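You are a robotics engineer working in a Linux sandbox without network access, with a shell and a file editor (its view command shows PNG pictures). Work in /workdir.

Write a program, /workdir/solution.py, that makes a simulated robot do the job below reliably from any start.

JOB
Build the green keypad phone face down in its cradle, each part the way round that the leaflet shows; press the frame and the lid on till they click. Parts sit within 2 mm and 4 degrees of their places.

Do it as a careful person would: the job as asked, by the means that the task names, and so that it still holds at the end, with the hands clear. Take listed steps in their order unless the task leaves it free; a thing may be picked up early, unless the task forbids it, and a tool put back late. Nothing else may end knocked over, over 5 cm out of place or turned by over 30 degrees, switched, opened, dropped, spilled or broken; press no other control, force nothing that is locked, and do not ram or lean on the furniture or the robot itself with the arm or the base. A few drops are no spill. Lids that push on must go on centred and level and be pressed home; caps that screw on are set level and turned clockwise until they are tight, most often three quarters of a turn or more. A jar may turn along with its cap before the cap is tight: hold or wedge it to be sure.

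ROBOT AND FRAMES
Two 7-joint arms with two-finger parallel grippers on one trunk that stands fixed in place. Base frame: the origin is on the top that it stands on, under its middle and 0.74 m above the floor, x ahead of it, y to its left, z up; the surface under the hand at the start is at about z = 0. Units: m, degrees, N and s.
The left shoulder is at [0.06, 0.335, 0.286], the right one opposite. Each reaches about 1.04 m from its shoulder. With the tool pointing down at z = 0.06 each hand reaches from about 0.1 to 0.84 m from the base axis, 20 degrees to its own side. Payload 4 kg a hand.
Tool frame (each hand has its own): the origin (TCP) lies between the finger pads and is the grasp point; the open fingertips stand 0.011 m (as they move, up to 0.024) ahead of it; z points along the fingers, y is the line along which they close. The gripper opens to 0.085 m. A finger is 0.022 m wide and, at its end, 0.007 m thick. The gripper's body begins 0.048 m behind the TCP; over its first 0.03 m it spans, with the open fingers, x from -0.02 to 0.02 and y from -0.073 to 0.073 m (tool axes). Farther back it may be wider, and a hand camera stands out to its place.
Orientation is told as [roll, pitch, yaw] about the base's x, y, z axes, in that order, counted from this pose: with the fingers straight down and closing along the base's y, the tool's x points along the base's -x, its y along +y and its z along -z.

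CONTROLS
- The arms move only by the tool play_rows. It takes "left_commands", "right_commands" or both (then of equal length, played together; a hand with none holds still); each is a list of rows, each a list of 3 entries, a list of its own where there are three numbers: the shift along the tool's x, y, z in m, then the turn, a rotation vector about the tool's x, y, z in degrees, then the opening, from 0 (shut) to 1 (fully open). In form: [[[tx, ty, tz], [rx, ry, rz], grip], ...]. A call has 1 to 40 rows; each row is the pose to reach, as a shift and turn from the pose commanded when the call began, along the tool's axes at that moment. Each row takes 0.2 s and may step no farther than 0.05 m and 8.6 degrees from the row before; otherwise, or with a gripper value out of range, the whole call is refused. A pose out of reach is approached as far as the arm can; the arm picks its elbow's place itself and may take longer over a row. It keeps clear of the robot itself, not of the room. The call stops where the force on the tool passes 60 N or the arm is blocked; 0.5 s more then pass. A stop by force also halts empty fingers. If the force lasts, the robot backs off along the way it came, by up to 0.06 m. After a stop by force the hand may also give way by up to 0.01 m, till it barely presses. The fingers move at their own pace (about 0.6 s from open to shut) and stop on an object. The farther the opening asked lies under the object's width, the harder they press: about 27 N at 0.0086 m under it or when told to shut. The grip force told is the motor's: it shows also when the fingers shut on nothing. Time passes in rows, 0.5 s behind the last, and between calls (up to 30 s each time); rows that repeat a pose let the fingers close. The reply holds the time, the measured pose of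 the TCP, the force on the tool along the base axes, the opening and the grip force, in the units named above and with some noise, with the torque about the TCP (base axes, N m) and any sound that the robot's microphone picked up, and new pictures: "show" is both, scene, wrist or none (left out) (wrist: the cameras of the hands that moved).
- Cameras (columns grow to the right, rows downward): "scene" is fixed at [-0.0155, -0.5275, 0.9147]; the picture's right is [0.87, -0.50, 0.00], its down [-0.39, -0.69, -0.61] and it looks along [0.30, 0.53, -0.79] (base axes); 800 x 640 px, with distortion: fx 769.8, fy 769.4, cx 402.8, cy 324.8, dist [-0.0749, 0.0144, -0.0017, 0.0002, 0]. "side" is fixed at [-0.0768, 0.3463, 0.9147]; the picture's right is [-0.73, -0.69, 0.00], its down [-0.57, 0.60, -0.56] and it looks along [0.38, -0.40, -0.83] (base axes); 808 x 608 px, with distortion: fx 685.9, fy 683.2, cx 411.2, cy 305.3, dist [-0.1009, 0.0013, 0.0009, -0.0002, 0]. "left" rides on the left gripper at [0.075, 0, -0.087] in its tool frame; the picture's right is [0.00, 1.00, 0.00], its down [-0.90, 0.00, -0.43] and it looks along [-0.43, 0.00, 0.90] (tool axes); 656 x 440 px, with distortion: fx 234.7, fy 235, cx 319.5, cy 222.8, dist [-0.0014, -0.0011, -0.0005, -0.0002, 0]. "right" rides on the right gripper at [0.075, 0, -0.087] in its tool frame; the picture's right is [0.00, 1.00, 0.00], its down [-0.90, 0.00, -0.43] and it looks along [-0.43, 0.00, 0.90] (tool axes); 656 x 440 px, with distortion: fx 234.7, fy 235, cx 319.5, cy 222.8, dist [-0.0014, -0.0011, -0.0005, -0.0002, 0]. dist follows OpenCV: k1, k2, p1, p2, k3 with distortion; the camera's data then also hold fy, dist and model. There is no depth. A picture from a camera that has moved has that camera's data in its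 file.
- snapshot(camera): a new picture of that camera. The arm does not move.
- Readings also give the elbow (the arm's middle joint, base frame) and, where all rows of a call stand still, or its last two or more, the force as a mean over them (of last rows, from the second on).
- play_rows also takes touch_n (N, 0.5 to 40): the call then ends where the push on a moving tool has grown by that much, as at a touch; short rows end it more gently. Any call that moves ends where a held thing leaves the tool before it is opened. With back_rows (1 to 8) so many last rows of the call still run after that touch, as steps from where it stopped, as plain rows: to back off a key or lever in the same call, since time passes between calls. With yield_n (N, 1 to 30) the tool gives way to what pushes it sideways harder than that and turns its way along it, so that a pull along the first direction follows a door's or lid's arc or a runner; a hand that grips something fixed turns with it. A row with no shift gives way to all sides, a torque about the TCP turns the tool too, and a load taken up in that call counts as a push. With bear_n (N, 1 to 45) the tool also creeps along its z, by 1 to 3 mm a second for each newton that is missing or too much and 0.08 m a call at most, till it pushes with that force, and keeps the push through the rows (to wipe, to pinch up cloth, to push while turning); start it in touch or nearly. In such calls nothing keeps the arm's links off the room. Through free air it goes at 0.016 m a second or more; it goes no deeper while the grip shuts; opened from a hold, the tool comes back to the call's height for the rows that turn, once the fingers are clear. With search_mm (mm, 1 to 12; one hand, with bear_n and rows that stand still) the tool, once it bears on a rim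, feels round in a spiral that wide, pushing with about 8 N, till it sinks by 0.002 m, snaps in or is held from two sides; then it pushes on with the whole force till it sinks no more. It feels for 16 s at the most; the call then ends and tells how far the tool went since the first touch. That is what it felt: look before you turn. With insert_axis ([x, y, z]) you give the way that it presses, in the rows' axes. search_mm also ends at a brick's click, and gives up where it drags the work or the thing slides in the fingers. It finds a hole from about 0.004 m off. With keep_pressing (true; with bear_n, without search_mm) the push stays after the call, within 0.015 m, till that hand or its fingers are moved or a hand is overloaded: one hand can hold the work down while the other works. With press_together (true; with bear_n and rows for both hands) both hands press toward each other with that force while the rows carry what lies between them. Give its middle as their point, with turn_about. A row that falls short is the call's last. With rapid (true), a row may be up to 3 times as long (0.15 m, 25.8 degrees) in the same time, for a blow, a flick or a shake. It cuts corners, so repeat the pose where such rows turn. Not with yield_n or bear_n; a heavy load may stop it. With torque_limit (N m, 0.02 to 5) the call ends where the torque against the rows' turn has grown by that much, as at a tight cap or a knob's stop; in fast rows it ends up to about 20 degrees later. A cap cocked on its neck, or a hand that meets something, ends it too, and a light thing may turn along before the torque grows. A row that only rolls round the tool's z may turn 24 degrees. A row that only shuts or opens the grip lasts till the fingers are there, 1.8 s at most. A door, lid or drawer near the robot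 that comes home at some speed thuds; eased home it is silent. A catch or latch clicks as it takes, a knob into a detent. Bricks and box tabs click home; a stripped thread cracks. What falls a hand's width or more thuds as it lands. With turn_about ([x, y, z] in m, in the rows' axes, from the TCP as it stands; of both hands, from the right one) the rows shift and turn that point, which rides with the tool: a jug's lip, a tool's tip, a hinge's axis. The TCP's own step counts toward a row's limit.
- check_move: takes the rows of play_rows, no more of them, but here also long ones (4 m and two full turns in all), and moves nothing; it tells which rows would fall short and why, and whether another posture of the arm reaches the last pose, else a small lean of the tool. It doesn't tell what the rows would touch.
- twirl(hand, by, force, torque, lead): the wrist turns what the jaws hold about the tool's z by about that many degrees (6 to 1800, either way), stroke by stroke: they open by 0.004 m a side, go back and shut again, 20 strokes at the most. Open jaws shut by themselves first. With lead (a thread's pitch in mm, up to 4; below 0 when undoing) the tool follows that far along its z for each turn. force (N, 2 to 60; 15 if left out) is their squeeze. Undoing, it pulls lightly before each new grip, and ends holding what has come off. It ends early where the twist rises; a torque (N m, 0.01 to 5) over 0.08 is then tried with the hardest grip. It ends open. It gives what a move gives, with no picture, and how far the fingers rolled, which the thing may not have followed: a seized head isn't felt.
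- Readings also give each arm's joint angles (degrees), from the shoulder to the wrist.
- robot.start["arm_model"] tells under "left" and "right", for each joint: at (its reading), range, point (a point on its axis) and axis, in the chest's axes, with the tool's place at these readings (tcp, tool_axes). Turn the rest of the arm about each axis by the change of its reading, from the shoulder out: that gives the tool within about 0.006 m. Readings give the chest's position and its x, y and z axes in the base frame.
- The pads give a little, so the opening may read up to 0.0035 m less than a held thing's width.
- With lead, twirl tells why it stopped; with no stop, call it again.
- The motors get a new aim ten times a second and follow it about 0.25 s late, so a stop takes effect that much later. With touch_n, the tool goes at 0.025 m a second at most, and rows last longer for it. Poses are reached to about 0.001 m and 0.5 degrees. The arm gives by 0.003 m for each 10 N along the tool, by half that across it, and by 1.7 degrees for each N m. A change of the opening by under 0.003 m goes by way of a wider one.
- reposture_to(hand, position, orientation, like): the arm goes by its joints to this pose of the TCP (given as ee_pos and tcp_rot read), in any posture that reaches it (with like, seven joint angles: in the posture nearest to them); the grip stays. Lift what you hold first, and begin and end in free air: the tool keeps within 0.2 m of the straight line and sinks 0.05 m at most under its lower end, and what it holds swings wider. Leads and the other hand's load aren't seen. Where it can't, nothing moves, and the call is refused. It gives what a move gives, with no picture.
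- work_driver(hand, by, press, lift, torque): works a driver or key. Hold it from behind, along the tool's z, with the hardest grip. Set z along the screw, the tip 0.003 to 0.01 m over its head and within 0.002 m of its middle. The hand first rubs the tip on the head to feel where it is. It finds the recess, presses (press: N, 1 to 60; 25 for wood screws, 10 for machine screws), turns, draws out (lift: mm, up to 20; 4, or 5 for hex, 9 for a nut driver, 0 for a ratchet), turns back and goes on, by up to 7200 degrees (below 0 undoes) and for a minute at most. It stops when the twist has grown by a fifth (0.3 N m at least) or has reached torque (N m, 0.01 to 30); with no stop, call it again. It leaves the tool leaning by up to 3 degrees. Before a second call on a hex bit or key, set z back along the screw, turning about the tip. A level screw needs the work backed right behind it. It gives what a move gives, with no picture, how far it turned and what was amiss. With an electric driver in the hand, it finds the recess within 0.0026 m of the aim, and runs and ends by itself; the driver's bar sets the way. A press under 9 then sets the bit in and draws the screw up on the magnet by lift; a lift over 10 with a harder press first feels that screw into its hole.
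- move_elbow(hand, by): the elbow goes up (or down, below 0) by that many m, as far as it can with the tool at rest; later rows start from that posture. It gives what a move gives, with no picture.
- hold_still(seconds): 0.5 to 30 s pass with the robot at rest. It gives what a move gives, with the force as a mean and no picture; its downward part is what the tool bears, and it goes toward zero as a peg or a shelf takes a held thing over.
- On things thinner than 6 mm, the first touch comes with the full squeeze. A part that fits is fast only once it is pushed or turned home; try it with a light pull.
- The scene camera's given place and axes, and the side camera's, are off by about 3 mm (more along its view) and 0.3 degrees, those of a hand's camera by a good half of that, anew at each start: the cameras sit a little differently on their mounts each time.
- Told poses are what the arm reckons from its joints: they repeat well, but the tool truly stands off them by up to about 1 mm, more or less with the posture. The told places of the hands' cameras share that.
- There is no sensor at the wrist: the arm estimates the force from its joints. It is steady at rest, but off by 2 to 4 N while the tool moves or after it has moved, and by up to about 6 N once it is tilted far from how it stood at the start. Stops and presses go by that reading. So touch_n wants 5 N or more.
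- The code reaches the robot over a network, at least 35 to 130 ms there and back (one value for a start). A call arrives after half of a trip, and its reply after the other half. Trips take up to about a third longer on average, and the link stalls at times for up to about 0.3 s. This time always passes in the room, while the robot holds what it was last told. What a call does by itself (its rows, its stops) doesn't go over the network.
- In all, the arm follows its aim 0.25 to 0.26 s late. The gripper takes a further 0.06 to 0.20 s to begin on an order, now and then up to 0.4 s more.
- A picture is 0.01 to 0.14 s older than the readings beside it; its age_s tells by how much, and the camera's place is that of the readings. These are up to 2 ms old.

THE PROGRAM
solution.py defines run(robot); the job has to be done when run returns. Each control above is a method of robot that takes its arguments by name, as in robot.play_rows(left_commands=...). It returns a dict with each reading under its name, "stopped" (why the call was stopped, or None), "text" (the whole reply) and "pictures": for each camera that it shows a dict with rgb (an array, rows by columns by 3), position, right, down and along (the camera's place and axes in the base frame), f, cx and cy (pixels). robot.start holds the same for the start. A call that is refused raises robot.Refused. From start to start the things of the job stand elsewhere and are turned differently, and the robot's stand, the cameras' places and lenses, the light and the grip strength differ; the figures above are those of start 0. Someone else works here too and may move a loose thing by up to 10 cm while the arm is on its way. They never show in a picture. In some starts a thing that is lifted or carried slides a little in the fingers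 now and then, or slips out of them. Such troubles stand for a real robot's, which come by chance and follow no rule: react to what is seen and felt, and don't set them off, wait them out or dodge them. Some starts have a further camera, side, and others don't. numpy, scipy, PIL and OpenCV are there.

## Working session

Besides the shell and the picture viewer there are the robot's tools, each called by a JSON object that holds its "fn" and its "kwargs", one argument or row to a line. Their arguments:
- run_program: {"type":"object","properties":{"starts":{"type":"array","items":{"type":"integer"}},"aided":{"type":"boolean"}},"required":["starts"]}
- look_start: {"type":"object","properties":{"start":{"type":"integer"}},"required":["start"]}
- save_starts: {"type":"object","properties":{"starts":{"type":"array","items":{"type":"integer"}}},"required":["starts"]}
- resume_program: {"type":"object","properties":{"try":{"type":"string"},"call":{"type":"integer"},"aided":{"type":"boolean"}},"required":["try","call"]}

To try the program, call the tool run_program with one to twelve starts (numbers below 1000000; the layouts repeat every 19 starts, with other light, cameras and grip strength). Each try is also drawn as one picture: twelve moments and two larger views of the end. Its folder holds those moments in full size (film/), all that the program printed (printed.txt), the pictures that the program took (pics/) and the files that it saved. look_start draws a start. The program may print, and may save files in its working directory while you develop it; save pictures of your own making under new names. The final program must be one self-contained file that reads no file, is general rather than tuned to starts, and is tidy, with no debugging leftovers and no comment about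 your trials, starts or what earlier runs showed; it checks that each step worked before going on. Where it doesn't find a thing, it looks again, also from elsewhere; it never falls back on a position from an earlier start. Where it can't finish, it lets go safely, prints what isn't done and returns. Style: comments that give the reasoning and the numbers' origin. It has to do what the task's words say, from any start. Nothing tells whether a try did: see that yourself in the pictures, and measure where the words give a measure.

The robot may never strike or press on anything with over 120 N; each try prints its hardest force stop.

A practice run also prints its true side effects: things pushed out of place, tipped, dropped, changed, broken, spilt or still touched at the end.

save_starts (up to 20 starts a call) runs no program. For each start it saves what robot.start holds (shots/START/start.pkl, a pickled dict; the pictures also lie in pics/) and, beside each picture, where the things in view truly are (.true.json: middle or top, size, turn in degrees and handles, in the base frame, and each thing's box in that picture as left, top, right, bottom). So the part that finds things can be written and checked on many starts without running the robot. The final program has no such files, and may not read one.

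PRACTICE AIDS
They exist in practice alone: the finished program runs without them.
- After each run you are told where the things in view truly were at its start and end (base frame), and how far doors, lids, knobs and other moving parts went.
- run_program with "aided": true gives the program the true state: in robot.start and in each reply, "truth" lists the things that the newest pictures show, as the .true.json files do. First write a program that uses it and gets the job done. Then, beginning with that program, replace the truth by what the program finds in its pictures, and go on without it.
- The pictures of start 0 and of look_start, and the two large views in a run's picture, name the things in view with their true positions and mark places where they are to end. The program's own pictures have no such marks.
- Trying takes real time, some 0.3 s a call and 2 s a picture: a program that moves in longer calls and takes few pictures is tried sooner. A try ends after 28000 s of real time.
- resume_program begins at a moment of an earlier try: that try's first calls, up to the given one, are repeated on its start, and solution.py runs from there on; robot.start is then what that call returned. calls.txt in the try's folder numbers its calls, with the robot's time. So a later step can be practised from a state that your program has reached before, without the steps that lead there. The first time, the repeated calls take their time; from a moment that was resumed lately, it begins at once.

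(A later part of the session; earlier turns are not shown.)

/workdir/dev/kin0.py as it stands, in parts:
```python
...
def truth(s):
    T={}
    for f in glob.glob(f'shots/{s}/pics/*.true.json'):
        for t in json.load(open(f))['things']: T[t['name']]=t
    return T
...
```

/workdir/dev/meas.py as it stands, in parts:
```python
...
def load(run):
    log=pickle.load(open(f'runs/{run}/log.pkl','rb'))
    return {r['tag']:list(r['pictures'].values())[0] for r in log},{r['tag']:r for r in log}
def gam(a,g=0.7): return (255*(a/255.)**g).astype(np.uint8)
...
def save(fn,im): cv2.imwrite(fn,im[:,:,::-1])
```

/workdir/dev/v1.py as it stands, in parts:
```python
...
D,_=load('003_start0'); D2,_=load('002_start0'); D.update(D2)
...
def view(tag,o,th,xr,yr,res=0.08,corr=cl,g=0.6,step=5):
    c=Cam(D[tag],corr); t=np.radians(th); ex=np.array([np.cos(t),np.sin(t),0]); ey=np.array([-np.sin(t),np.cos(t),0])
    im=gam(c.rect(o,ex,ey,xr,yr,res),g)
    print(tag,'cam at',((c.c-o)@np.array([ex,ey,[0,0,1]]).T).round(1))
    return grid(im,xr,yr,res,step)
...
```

View /workdir/out/a.png

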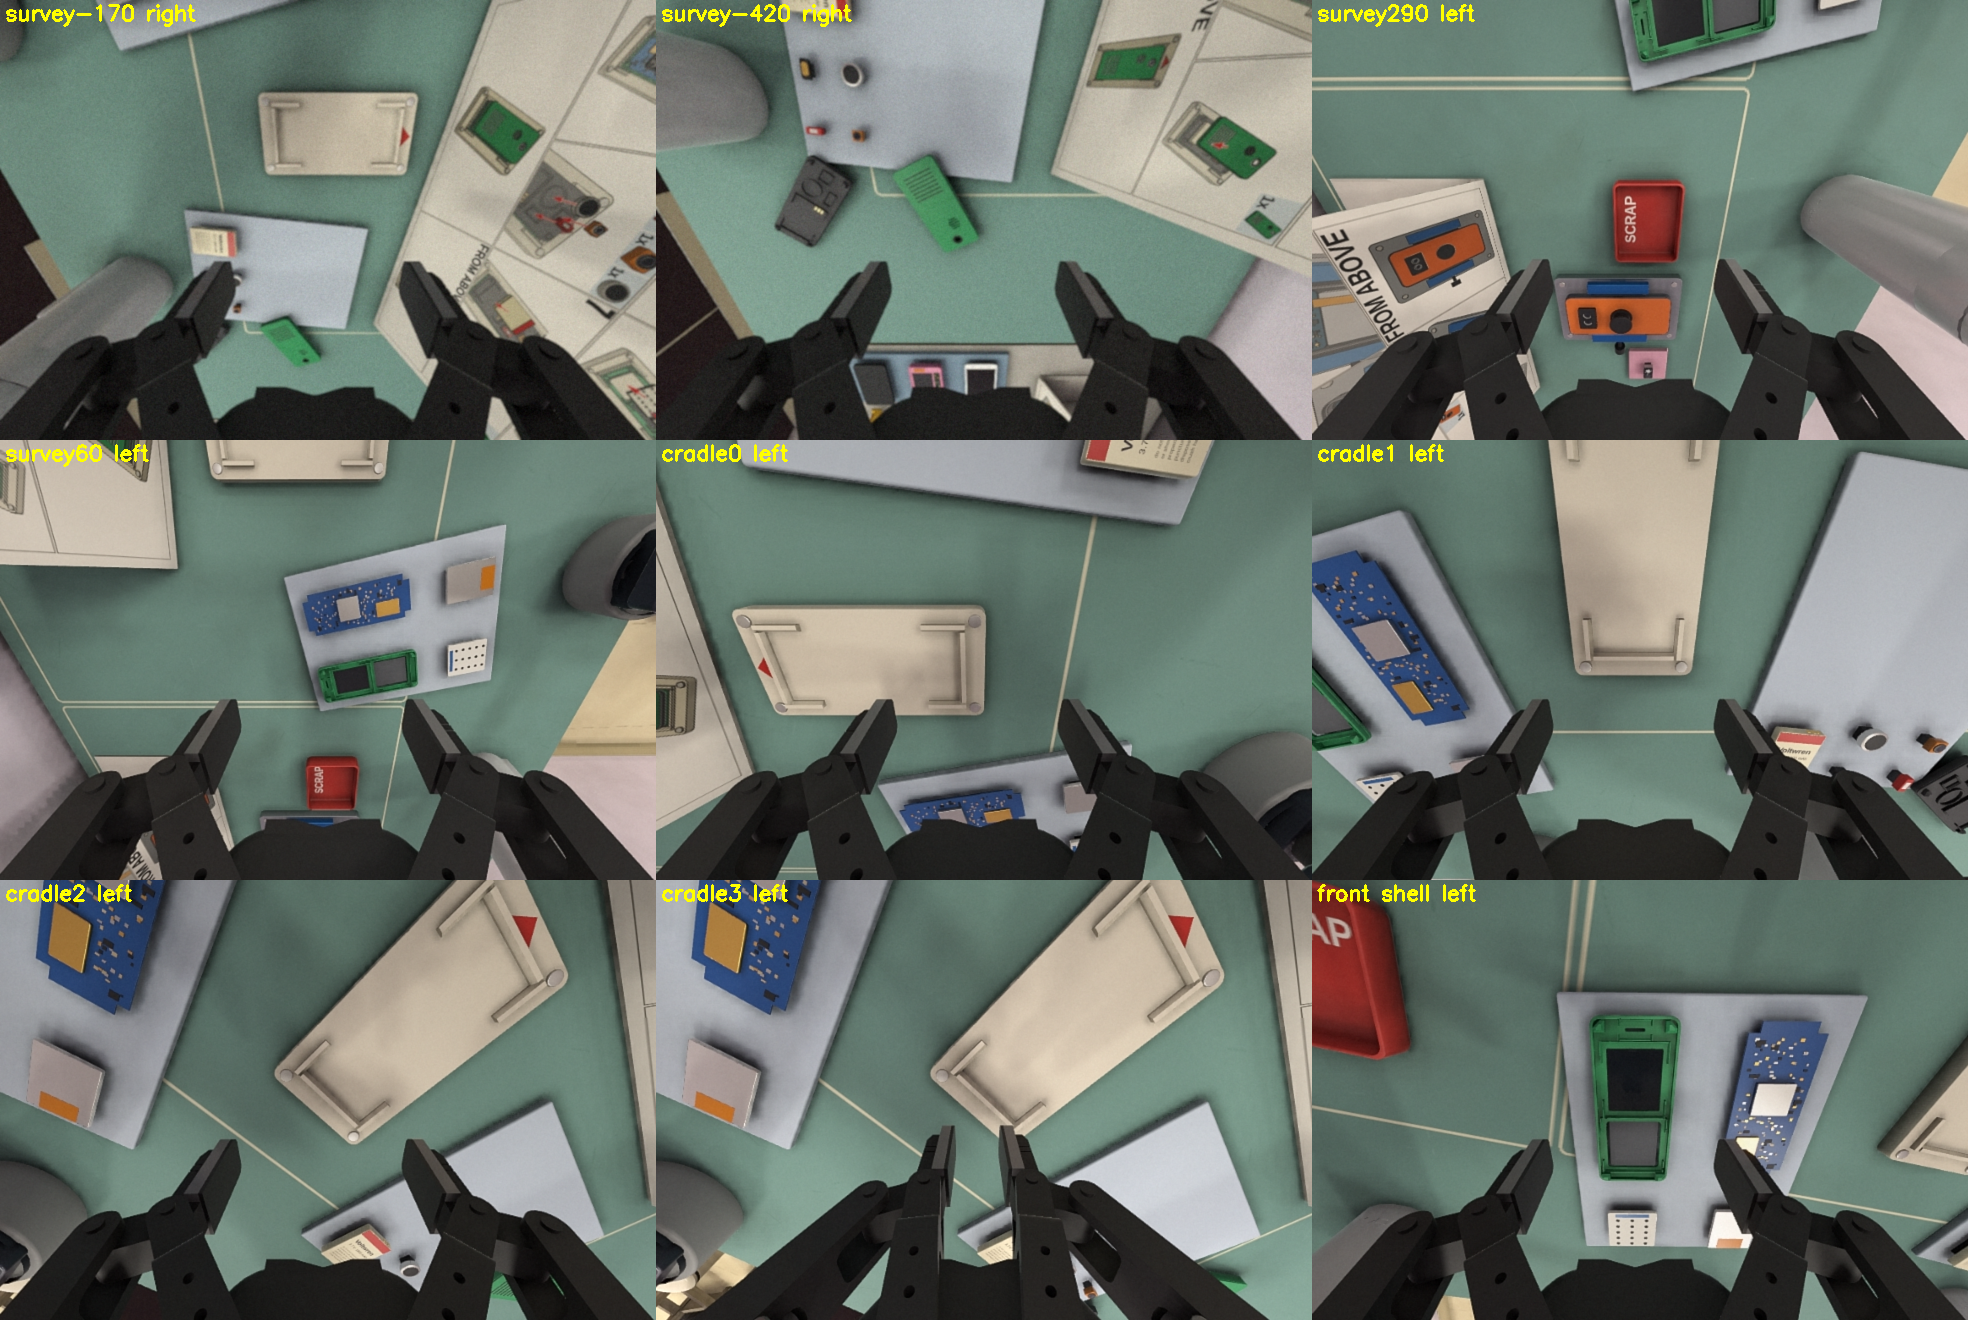

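View /workdir/out/b.png

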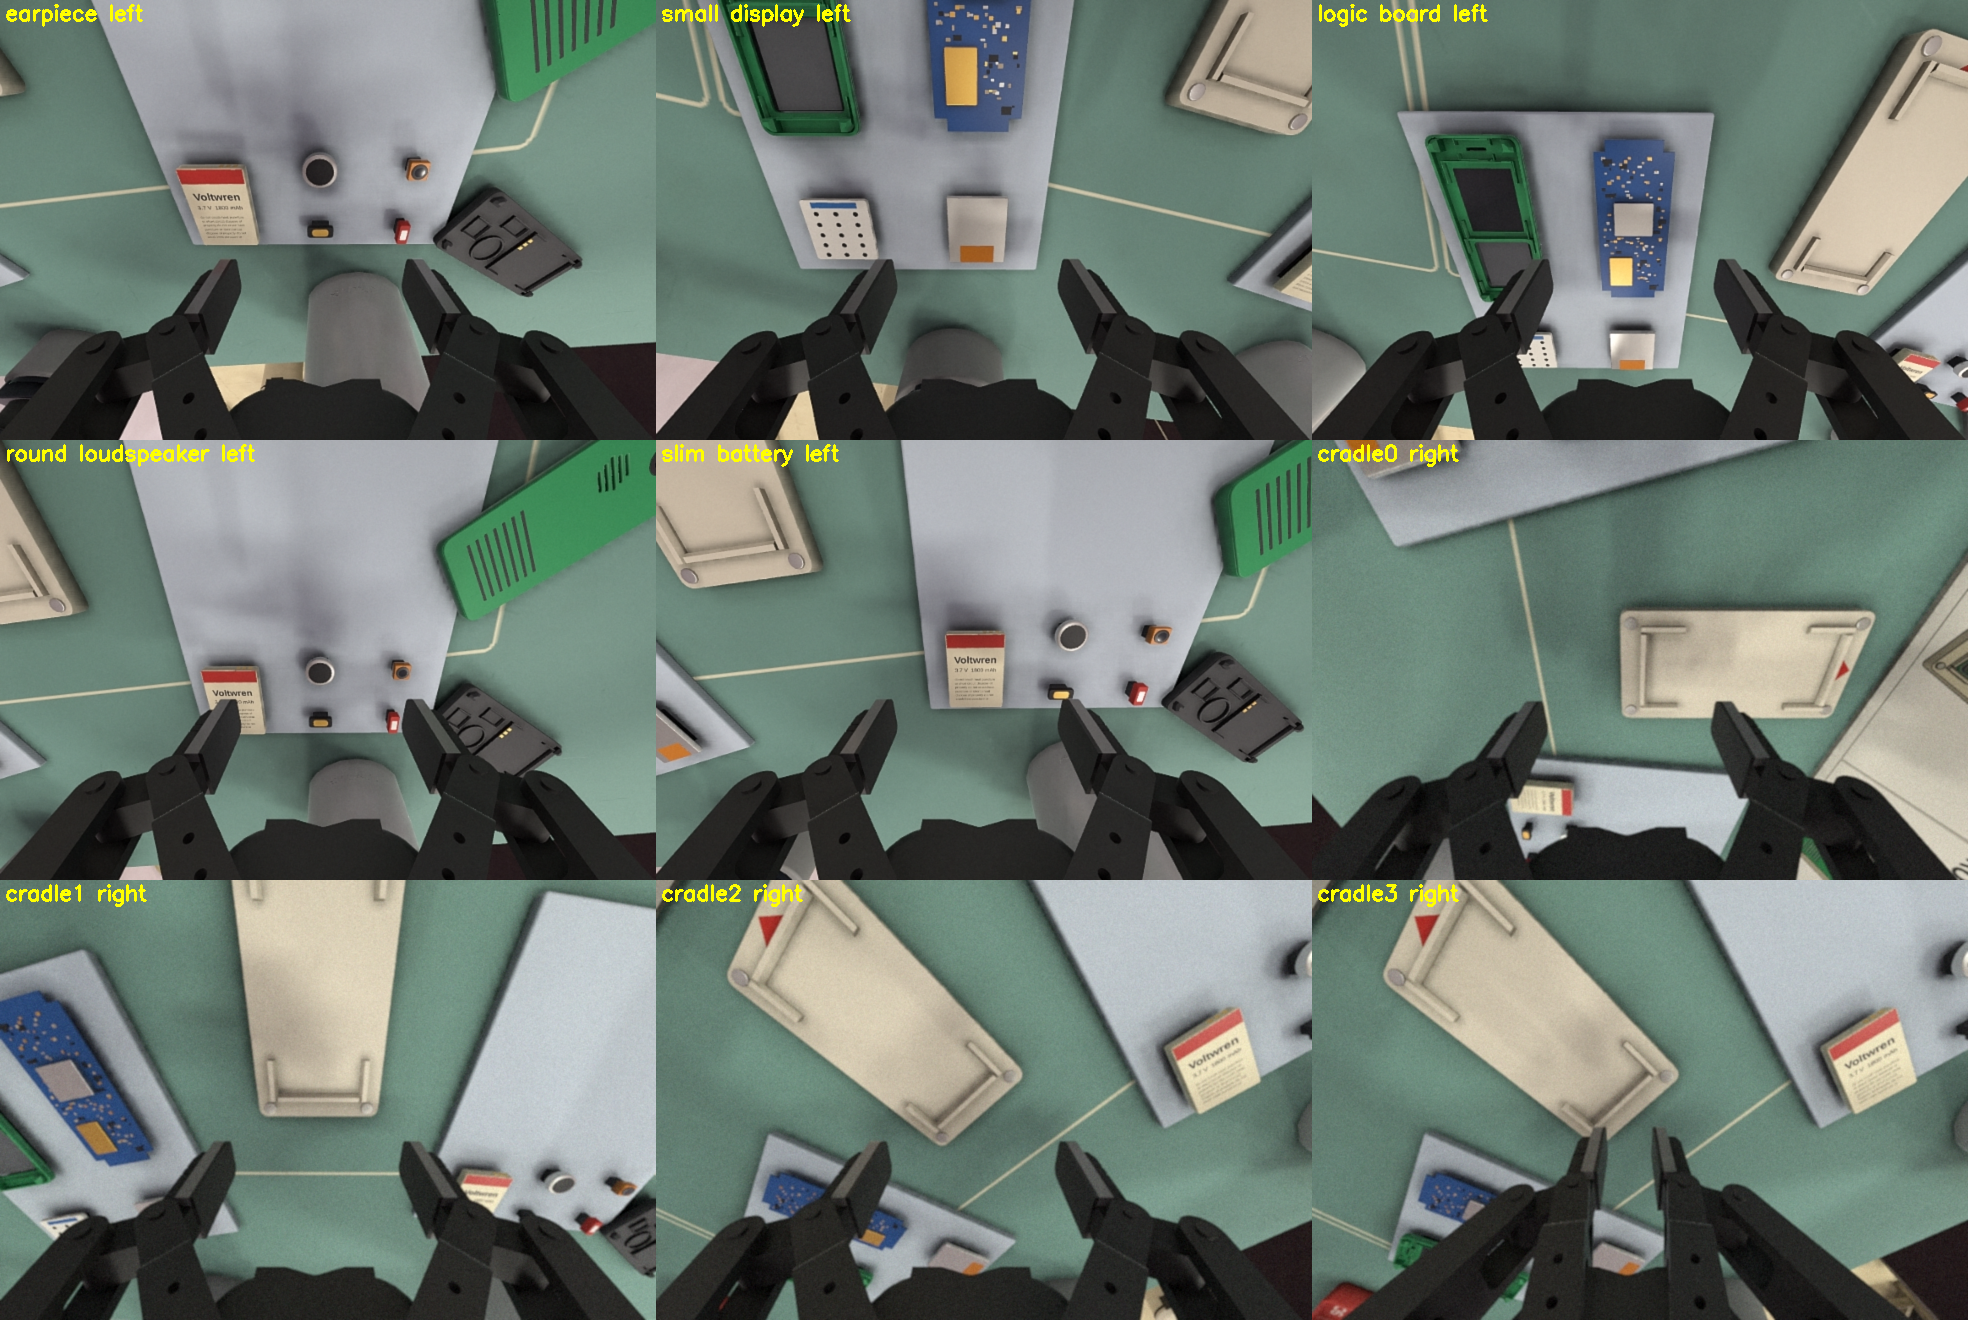

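```bash
cd /workdir; cat dev/v1.py; python3 - <<'E'
import sys; sys.path.insert(0,'dev')
from meas import *
for run in ('002_start0','003_start0','004_start0'):
    p,r=load(run); print(run,list(p))
from kin0 import truth
T=truth(0)
for n,t in T.items(): print(n,{k:v for k,v in t.items() if k not in('name','box')})
E
```

```text
import sys; sys.path.insert(0,'dev')
from meas import *
D,_=load('003_start0'); D2,_=load('002_start0'); D.update(D2)
cl=np.array([-1.605,1.564,0.528,-0.068,-0.015,0.008])
def view(tag,o,th,xr,yr,res=0.08,corr=cl,g=0.6,step=5):
    c=Cam(D[tag],corr); t=np.radians(th); ex=np.array([np.cos(t),np.sin(t),0]); ey=np.array([-np.sin(t),np.cos(t),0])
    im=gam(c.rect(o,ex,ey,xr,yr,res),g)
    print(tag,'cam at',((c.c-o)@np.array([ex,ey,[0,0,1]]).T).round(1))
    return grid(im,xr,yr,res,step)
if __name__=='__main__':
    o=np.array([342.3,240,16.5])
    save('out/a.png',np.vstack([view(t,o,7,(-70,70),(-30,30),0.08) for t in ['shell_97_0.04','shell_97_-0.04']]))
002_start0 ['leaf0.085_0.15', 'leaf0.085_0.05', 'leaf0.085_-0.05', 'leaf0.085_-0.15', 'leaf0.0_-0.15', 'leaf0.0_-0.05', 'leaf0.0_0.05', 'leaf0.0_0.15', 'leaf-0.09_0.15', 'leaf-0.09_0.05', 'leaf-0.09_-0.05', 'leaf-0.09_-0.15', 'cradle_hi', 'cradle_lo', 'shell_hi', 'shell_lo', 'logic_hi', 'logic_lo', 'keypad_hi', 'keypad_lo', 'disp_hi', 'disp_lo', 'lid_hi', 'lid_lo', 'small_hi', 'small_lo', 'batt_hi', 'batt_lo', 'frame_hi', 'frame_lo']
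003_start0 ['top_sl_0', 'top_sl_-45', 'top_sl_-90', 'top_sl_-135', 'top_sl_-180', 'top_sl_45', 'top_sl_90', 'shell_97_0.04', 'shell_97_-0.04', 'shell_7_0.045', 'shell_7_-0.04', 'shell_7_0', 'shell_-83_0.04', 'shell_-83_-0.04', 'shell_side', 'logic_side', 'cr_-90_0.055', 'cr_-90_-0.055', 'cr_0_0.06', 'cr_0_-0.06', 'top_cr_0', 'top_cr_-90', 'top_cr_-180', 'top_fr_39', 'top_fr_129', 'fr_129_0.04', 'fr_129_-0.04', 'fr_39_0.04', 'fr_side', 'small_side', 'small_side2', 'lid_side']
004_start0 ['g0.7', 'g0.6', 'g0.5', 'g0.35', 'g0.2', 'g0.1', 'g0.0']
front shell {'centre': [0.342, 0.24, 0.019], 'size': [0.054, 0.126, 0.008], 'yaw': -83.0, 'tilt': 0, 'foot_top_z': [0.015, 0.024]}
rubber keypad {'centre': [0.218, 0.224, 0.017], 'size': [0.044, 0.046, 0.003], 'yaw': -83.0, 'tilt': 0, 'foot_top_z': [0.015, 0.018]}
small display {'centre': [0.23, 0.13, 0.017], 'size': [0.04, 0.05, 0.003], 'yaw': -83.0, 'tilt': 0, 'foot_top_z': [0.015, 0.018]}
earpiece {'centre': [0.262, -0.206, 0.017], 'size': [0.018, 0.009, 0.003], 'yaw': -93.0, 'tilt': 0, 'foot_top_z': [0.015, 0.018]}
logic board {'centre': [0.354, 0.146, 0.017], 'size': [0.049, 0.121, 0.005], 'yaw': -83.0, 'tilt': 0, 'foot_top_z': [0.015, 0.02]}
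round loudspeaker {'centre': [0.307, -0.208, 0.018], 'size': [0.02, 0.02, 0.006], 'yaw': -93.0, 'tilt': 0, 'foot_top_z': [0.015, 0.021]}
square camera {'centre': [0.303, -0.264, 0.018], 'size': [0.011, 0.011, 0.006], 'yaw': -93.0, 'tilt': 0, 'foot_top_z': [0.015, 0.021]}
vibration motor {'centre': [0.259, -0.262, 0.018], 'size': [0.007, 0.016, 0.006], 'yaw': -93.0, 'tilt': 0, 'foot_top_z': [0.015, 0.021]}
slim battery {'centre': [0.286, -0.145, 0.018], 'size': [0.038, 0.056, 0.006], 'yaw': -93.0, 'tilt': 0, 'foot_top_z': [0.015, 0.021]}
middle frame {'centre': [0.179, -0.001, 0.006], 'size': [0.054, 0.126, 0.012], 'yaw': -51.0, 'tilt': 0, 'foot_top_z': [0.0, 0.012]}
battery lid {'centre': [0.428, -0.349, 0.009], 'size': [0.054, 0.126, 0.009], 'yaw': -139.0, 'tilt': 5, 'foot_top_z': [0.0, 0.018]}
keypad phone leaflet {'centre': [0.611, 0.026, 0.133], 'size': [0.42, 0.193, 0.265], 'yaw': -90.0, 'tilt': 0, 'foot_top_z': [0.0, 0.265]}
rear parts board {'centre': [0.362, -0.208, 0.008], 'size': [0.19, 0.24, 0.015], 'yaw': -93.0, 'tilt': 0, 'foot_top_z': [0.0, 0.015]}
front parts board {'centre': [0.303, 0.187, 0.008], 'size': [0.19, 0.24, 0.015], 'yaw': -83.0, 'tilt': 0, 'foot_top_z': [0.0, 0.015]}
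red scrap tray {'centre': [0.31, 0.445, 0.011], 'size': [0.11, 0.085, 0.022], 'yaw': -90.0, 'tilt': 0, 'foot_top_z': [0.0, 0.022]}
camera leaflet {'centre': [0.609, 0.6, 0.133], 'size': [0.42, 0.193, 0.265], 'yaw': -90.0, 'tilt': 0, 'foot_top_z': [0.0, 0.265]}
```

```bash
cd /workdir; python3 - <<'E'
import sys; sys.path.insert(0,'dev')
from v1 import *
o=np.array([342.3,240,16.5])
save('out/a.png',np.vstack([view(t,o,7,(-70,70),(-30,30),0.08) for t in ['shell_97_0.04','shell_97_-0.04']]))
ims=[cv2.resize(gam(D[t]['rgb'],0.6)[20:300,100:560],None,fx=3,fy=3,interpolation=cv2.INTER_CUBIC) for t in ['shell_side','fr_side']]
save('out/b.png',np.vstack(ims))
E
```

```text
shell_97_0.04 cam at [ 39.4 -39.2  59.7]
shell_97_-0.04 cam at [-39.9 -39.2  59.4]
```

View /workdir/out/a.png

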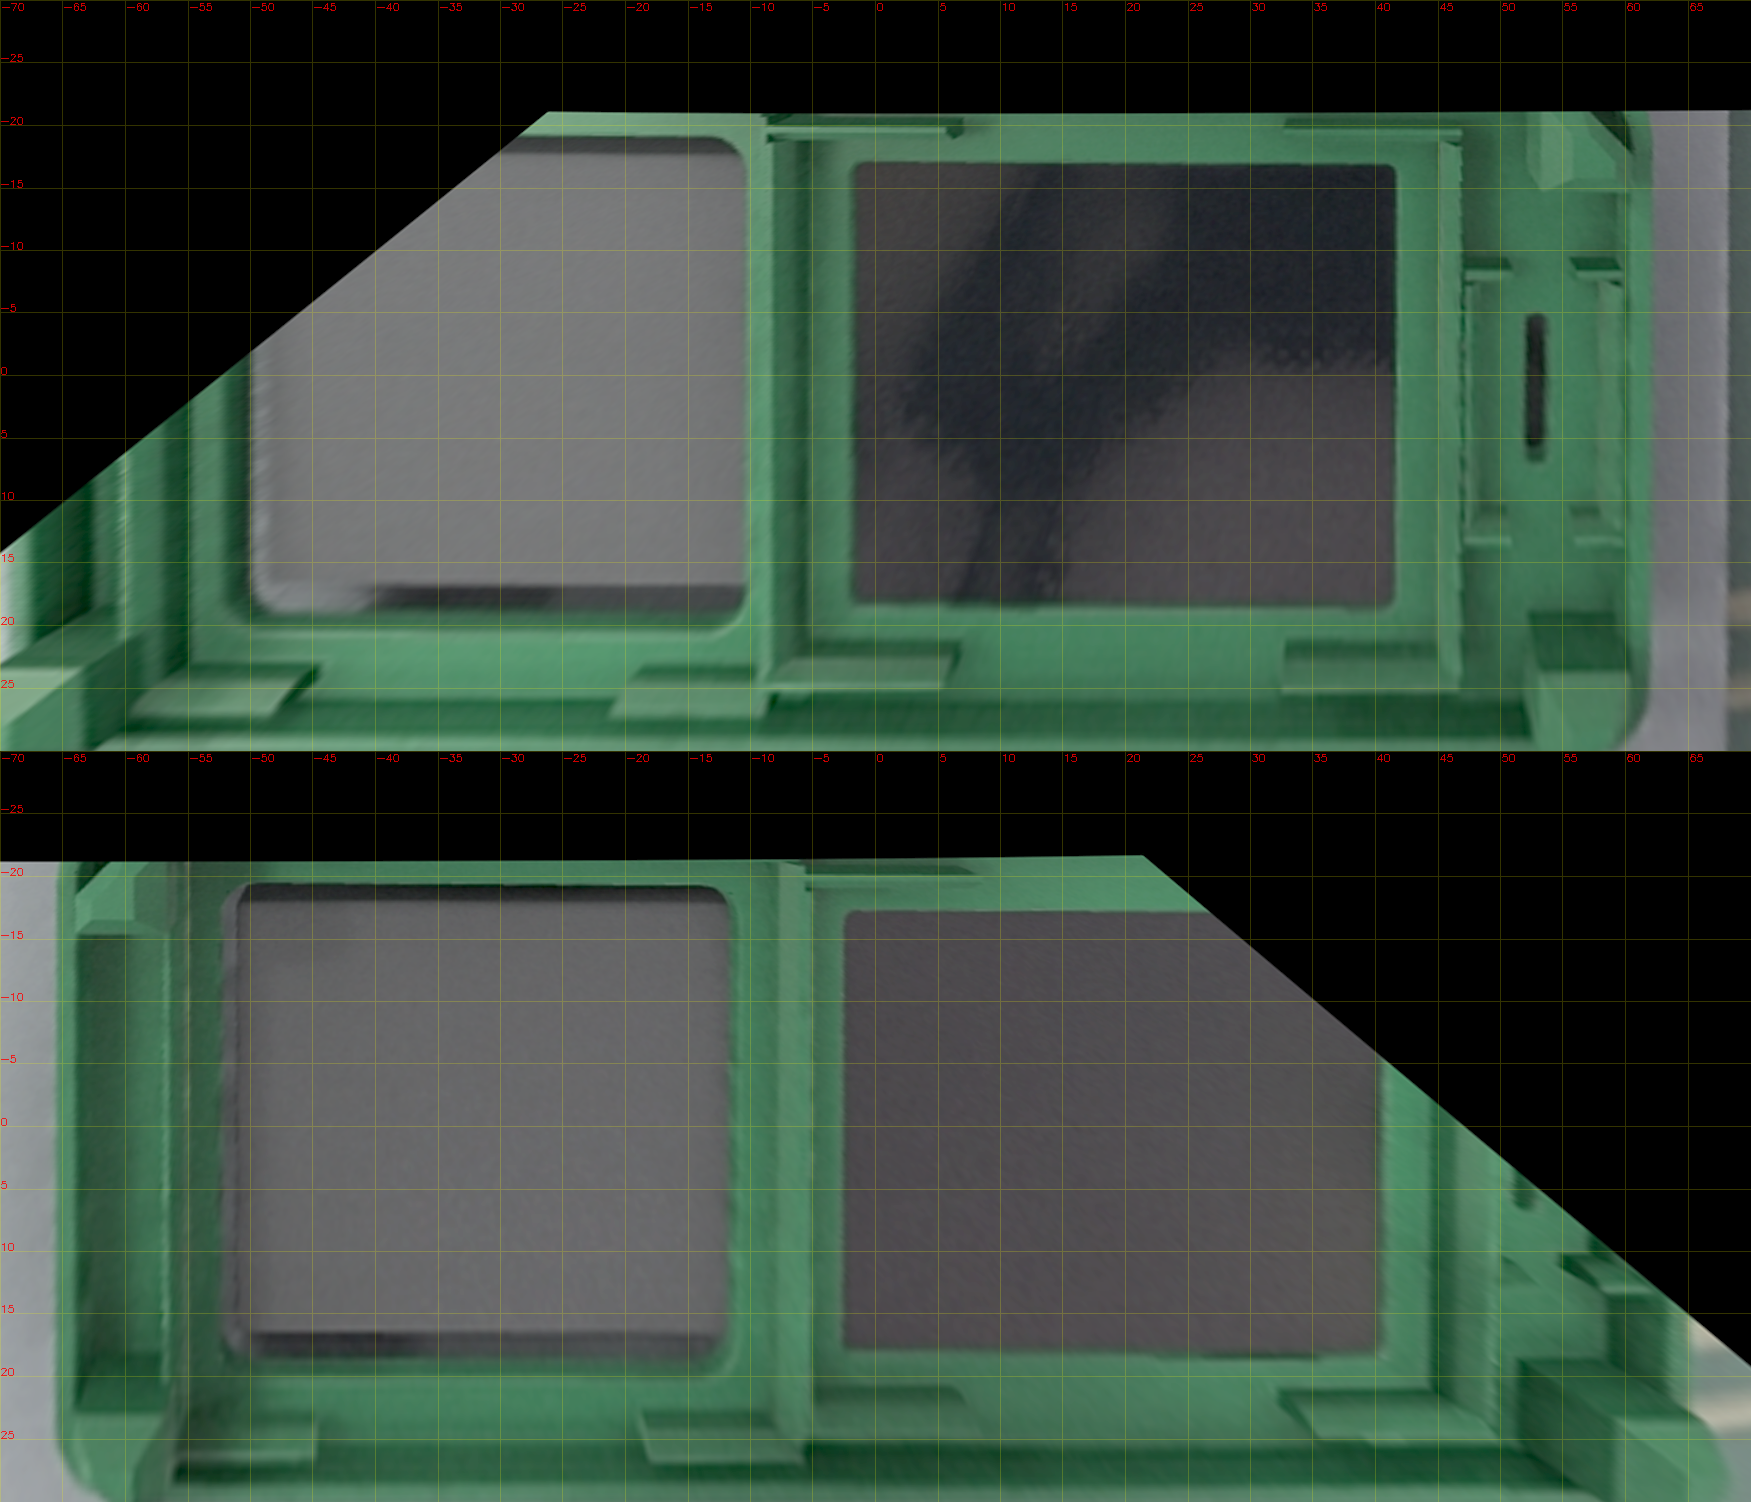

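View /workdir/out/b.png

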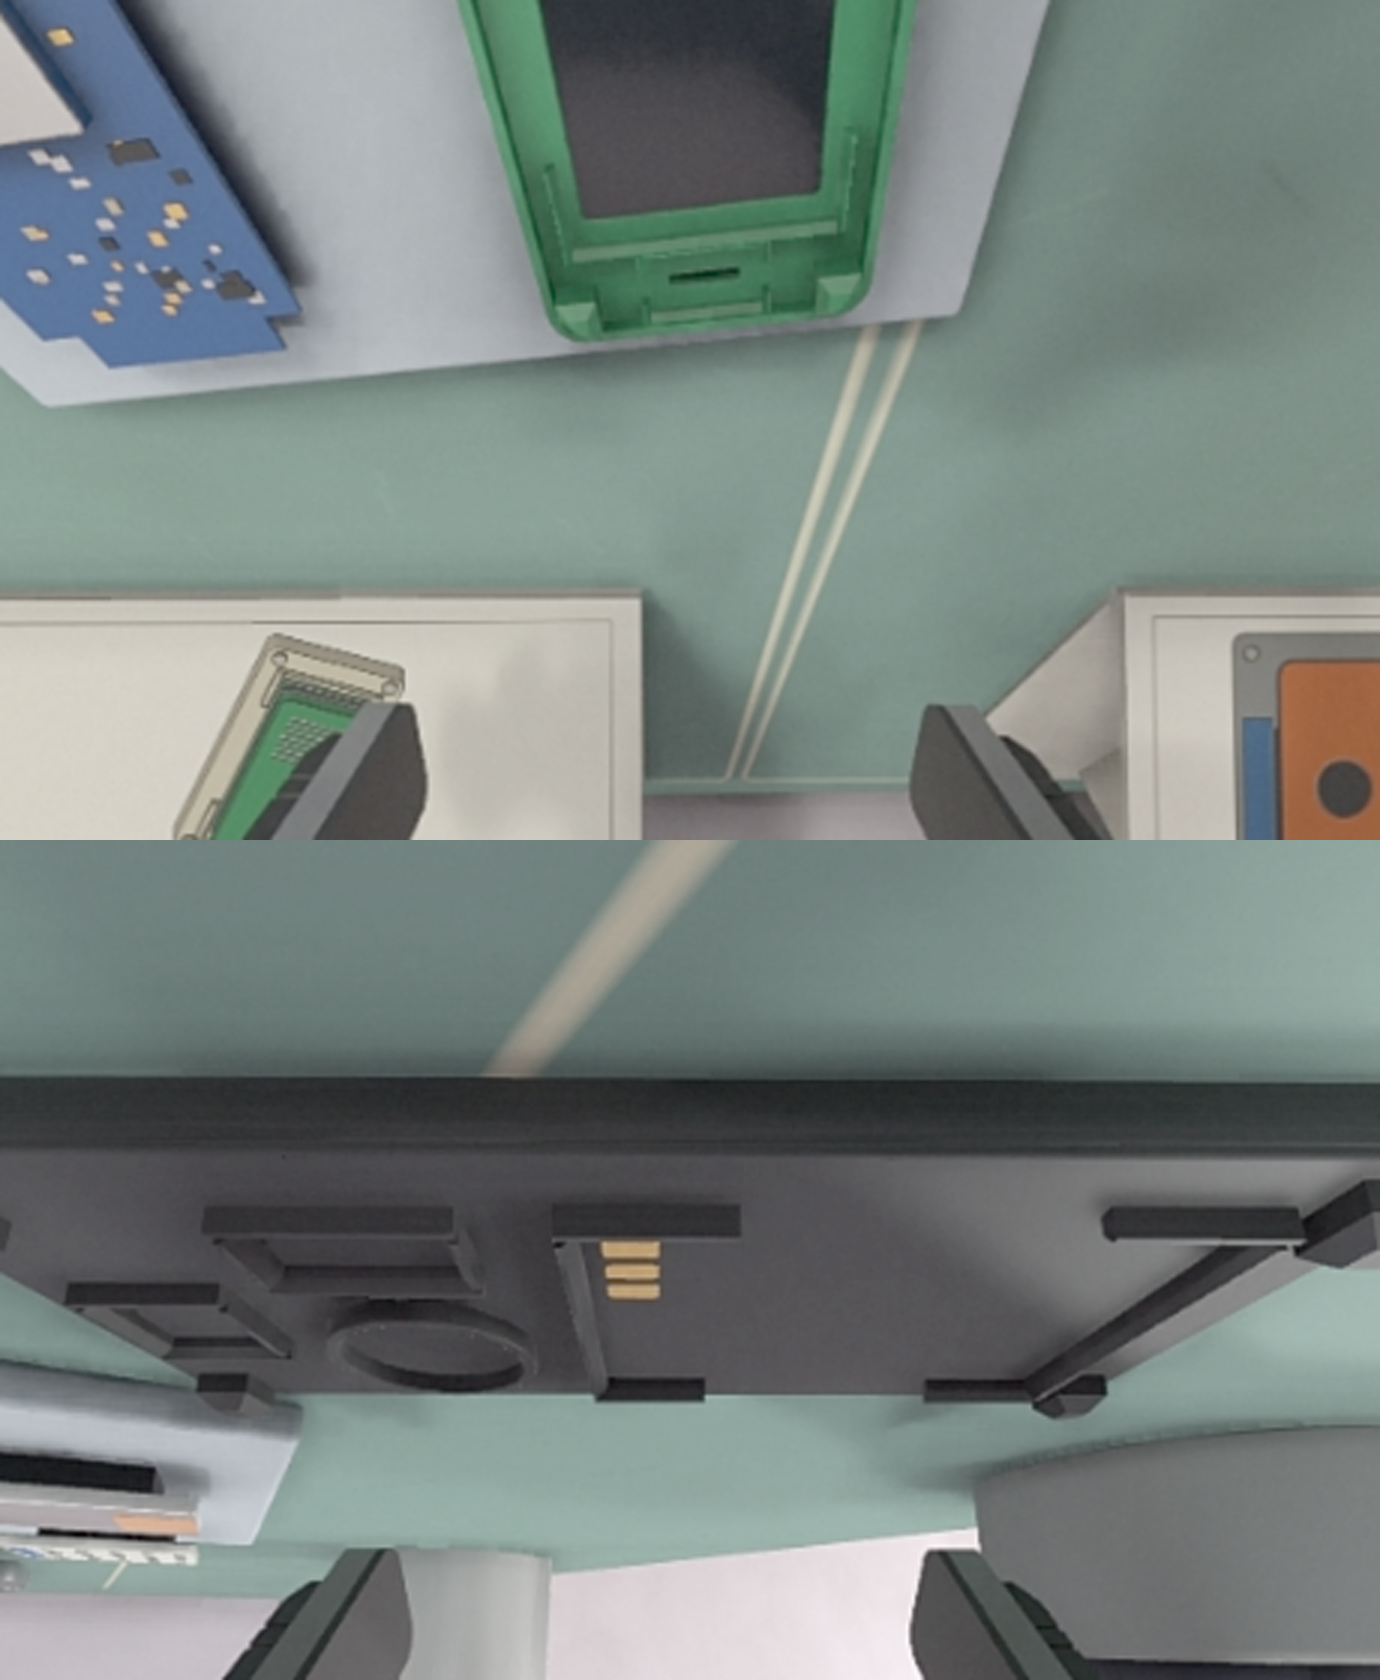

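```bash
cd /workdir; python3 - <<'E'
import sys; sys.path.insert(0,'dev')
from v1 import *
rows=[]
for tag in ['small_lo','small_hi','small_side','small_side2']:
    row=[]
    for o in ([262,-206,18],[307,-208,21],[303,-264,21],[259,-262,21]):
        row.append(view(tag,np.array(o,float),-3,(-14,14),(-14,14),0.07,g=0.7))
    rows.append(np.hstack(row))
save('out/a.png',np.vstack(rows))
E
```

```text
small_lo cam at [ -4.3 -29.3 125.1]
small_lo cam at [-49.4 -29.6 122.1]
small_lo cam at [-48.3  26.5 122.1]
small_lo cam at [ -4.3  26.8 122.1]
small_hi cam at [ -5.2 -30.7 190.6]
small_hi cam at [-50.2 -31.1 187.6]
small_hi cam at [-49.1  25.1 187.6]
small_hi cam at [ -5.1  25.4 187.6]
small_side cam at [  8.4 -13.   71.7]
small_side cam at [-36.7 -13.3  68.7]
small_side cam at [-35.6  42.8  68.7]
small_side cam at [ 8.4 43.1 68.7]
small_side2 cam at [ 15.3 -15.9  78.6]
small_side2 cam at [-29.7 -16.3  75.6]
small_side2 cam at [-28.6  39.8  75.6]
small_side2 cam at [15.4 40.1 75.6]
```

View /workdir/out/a.png

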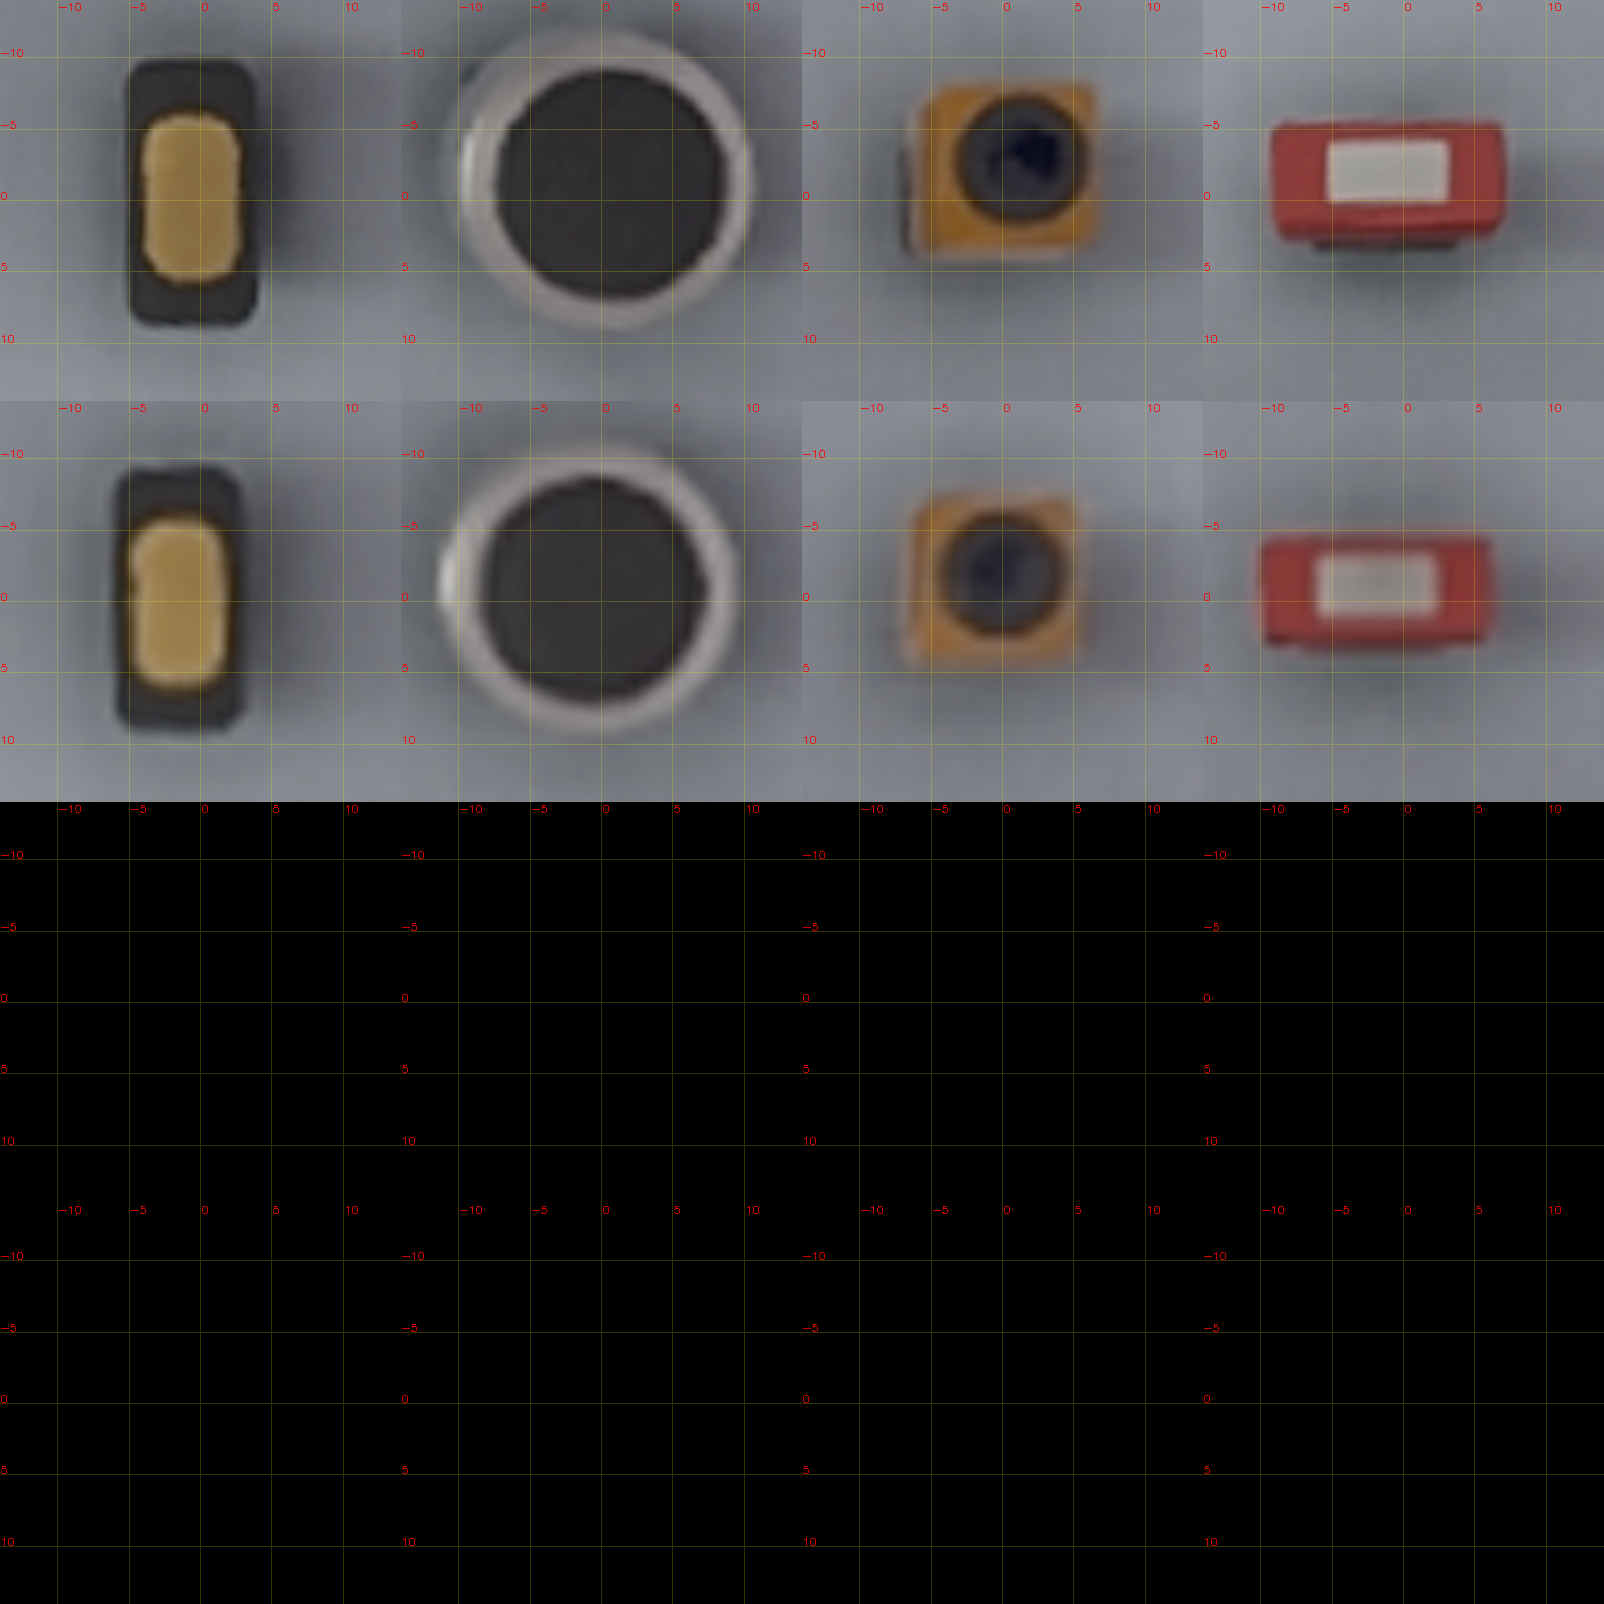

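```bash
cd /workdir; python3 - <<'E'
import sys; sys.path.insert(0,'dev')
from v1 import *
a=np.hstack([view('keypad_lo',np.array([218,224,18.]),7,(-32,32),(-28,28),0.1,g=0.8),view('disp_lo',np.array([230,130,18.]),7,(-32,32),(-28,28),0.1,g=0.8),view('batt_lo',np.array([286,-145,21.]),-3,(-32,32),(-28,28),0.1,g=0.8)])
b=view('lid_lo',np.array([428,-349,13.]),-49,(-96.1,96.1),(-32,32),0.1,g=0.8)
c=view('logic_lo',np.array([354,146,16.5]),7,(-96.1,96.1),(-32,32),0.1,g=0.8)
save('out/a.png',np.vstack([a,b[:,:a.shape[1]],c[:,:a.shape[1]]]))
a=view('top_fr_39',np.array([179,-1,6.5]),39,(-70,70),(-32,32),0.08,g=0.5)
b=view('top_fr_129',np.array([179,-1,6.5]),39,(-70,70),(-32,32),0.08,g=0.5)
save('out/b.png',np.vstack([a,b]))
E
```

```text
keypad_lo cam at [-25.1   2.7 124.6]
disp_lo cam at [-24.    1.6 124.6]
batt_lo cam at [-24.3  -2.6 122.6]
lid_lo cam at [-20.6 -23.7 130.9]
logic_lo cam at [-24.3   2.5 126.5]
top_fr_39 cam at [-18.   -2.5 129.4]
top_fr_129 cam at [  1.3 -18.4 130. ]
```

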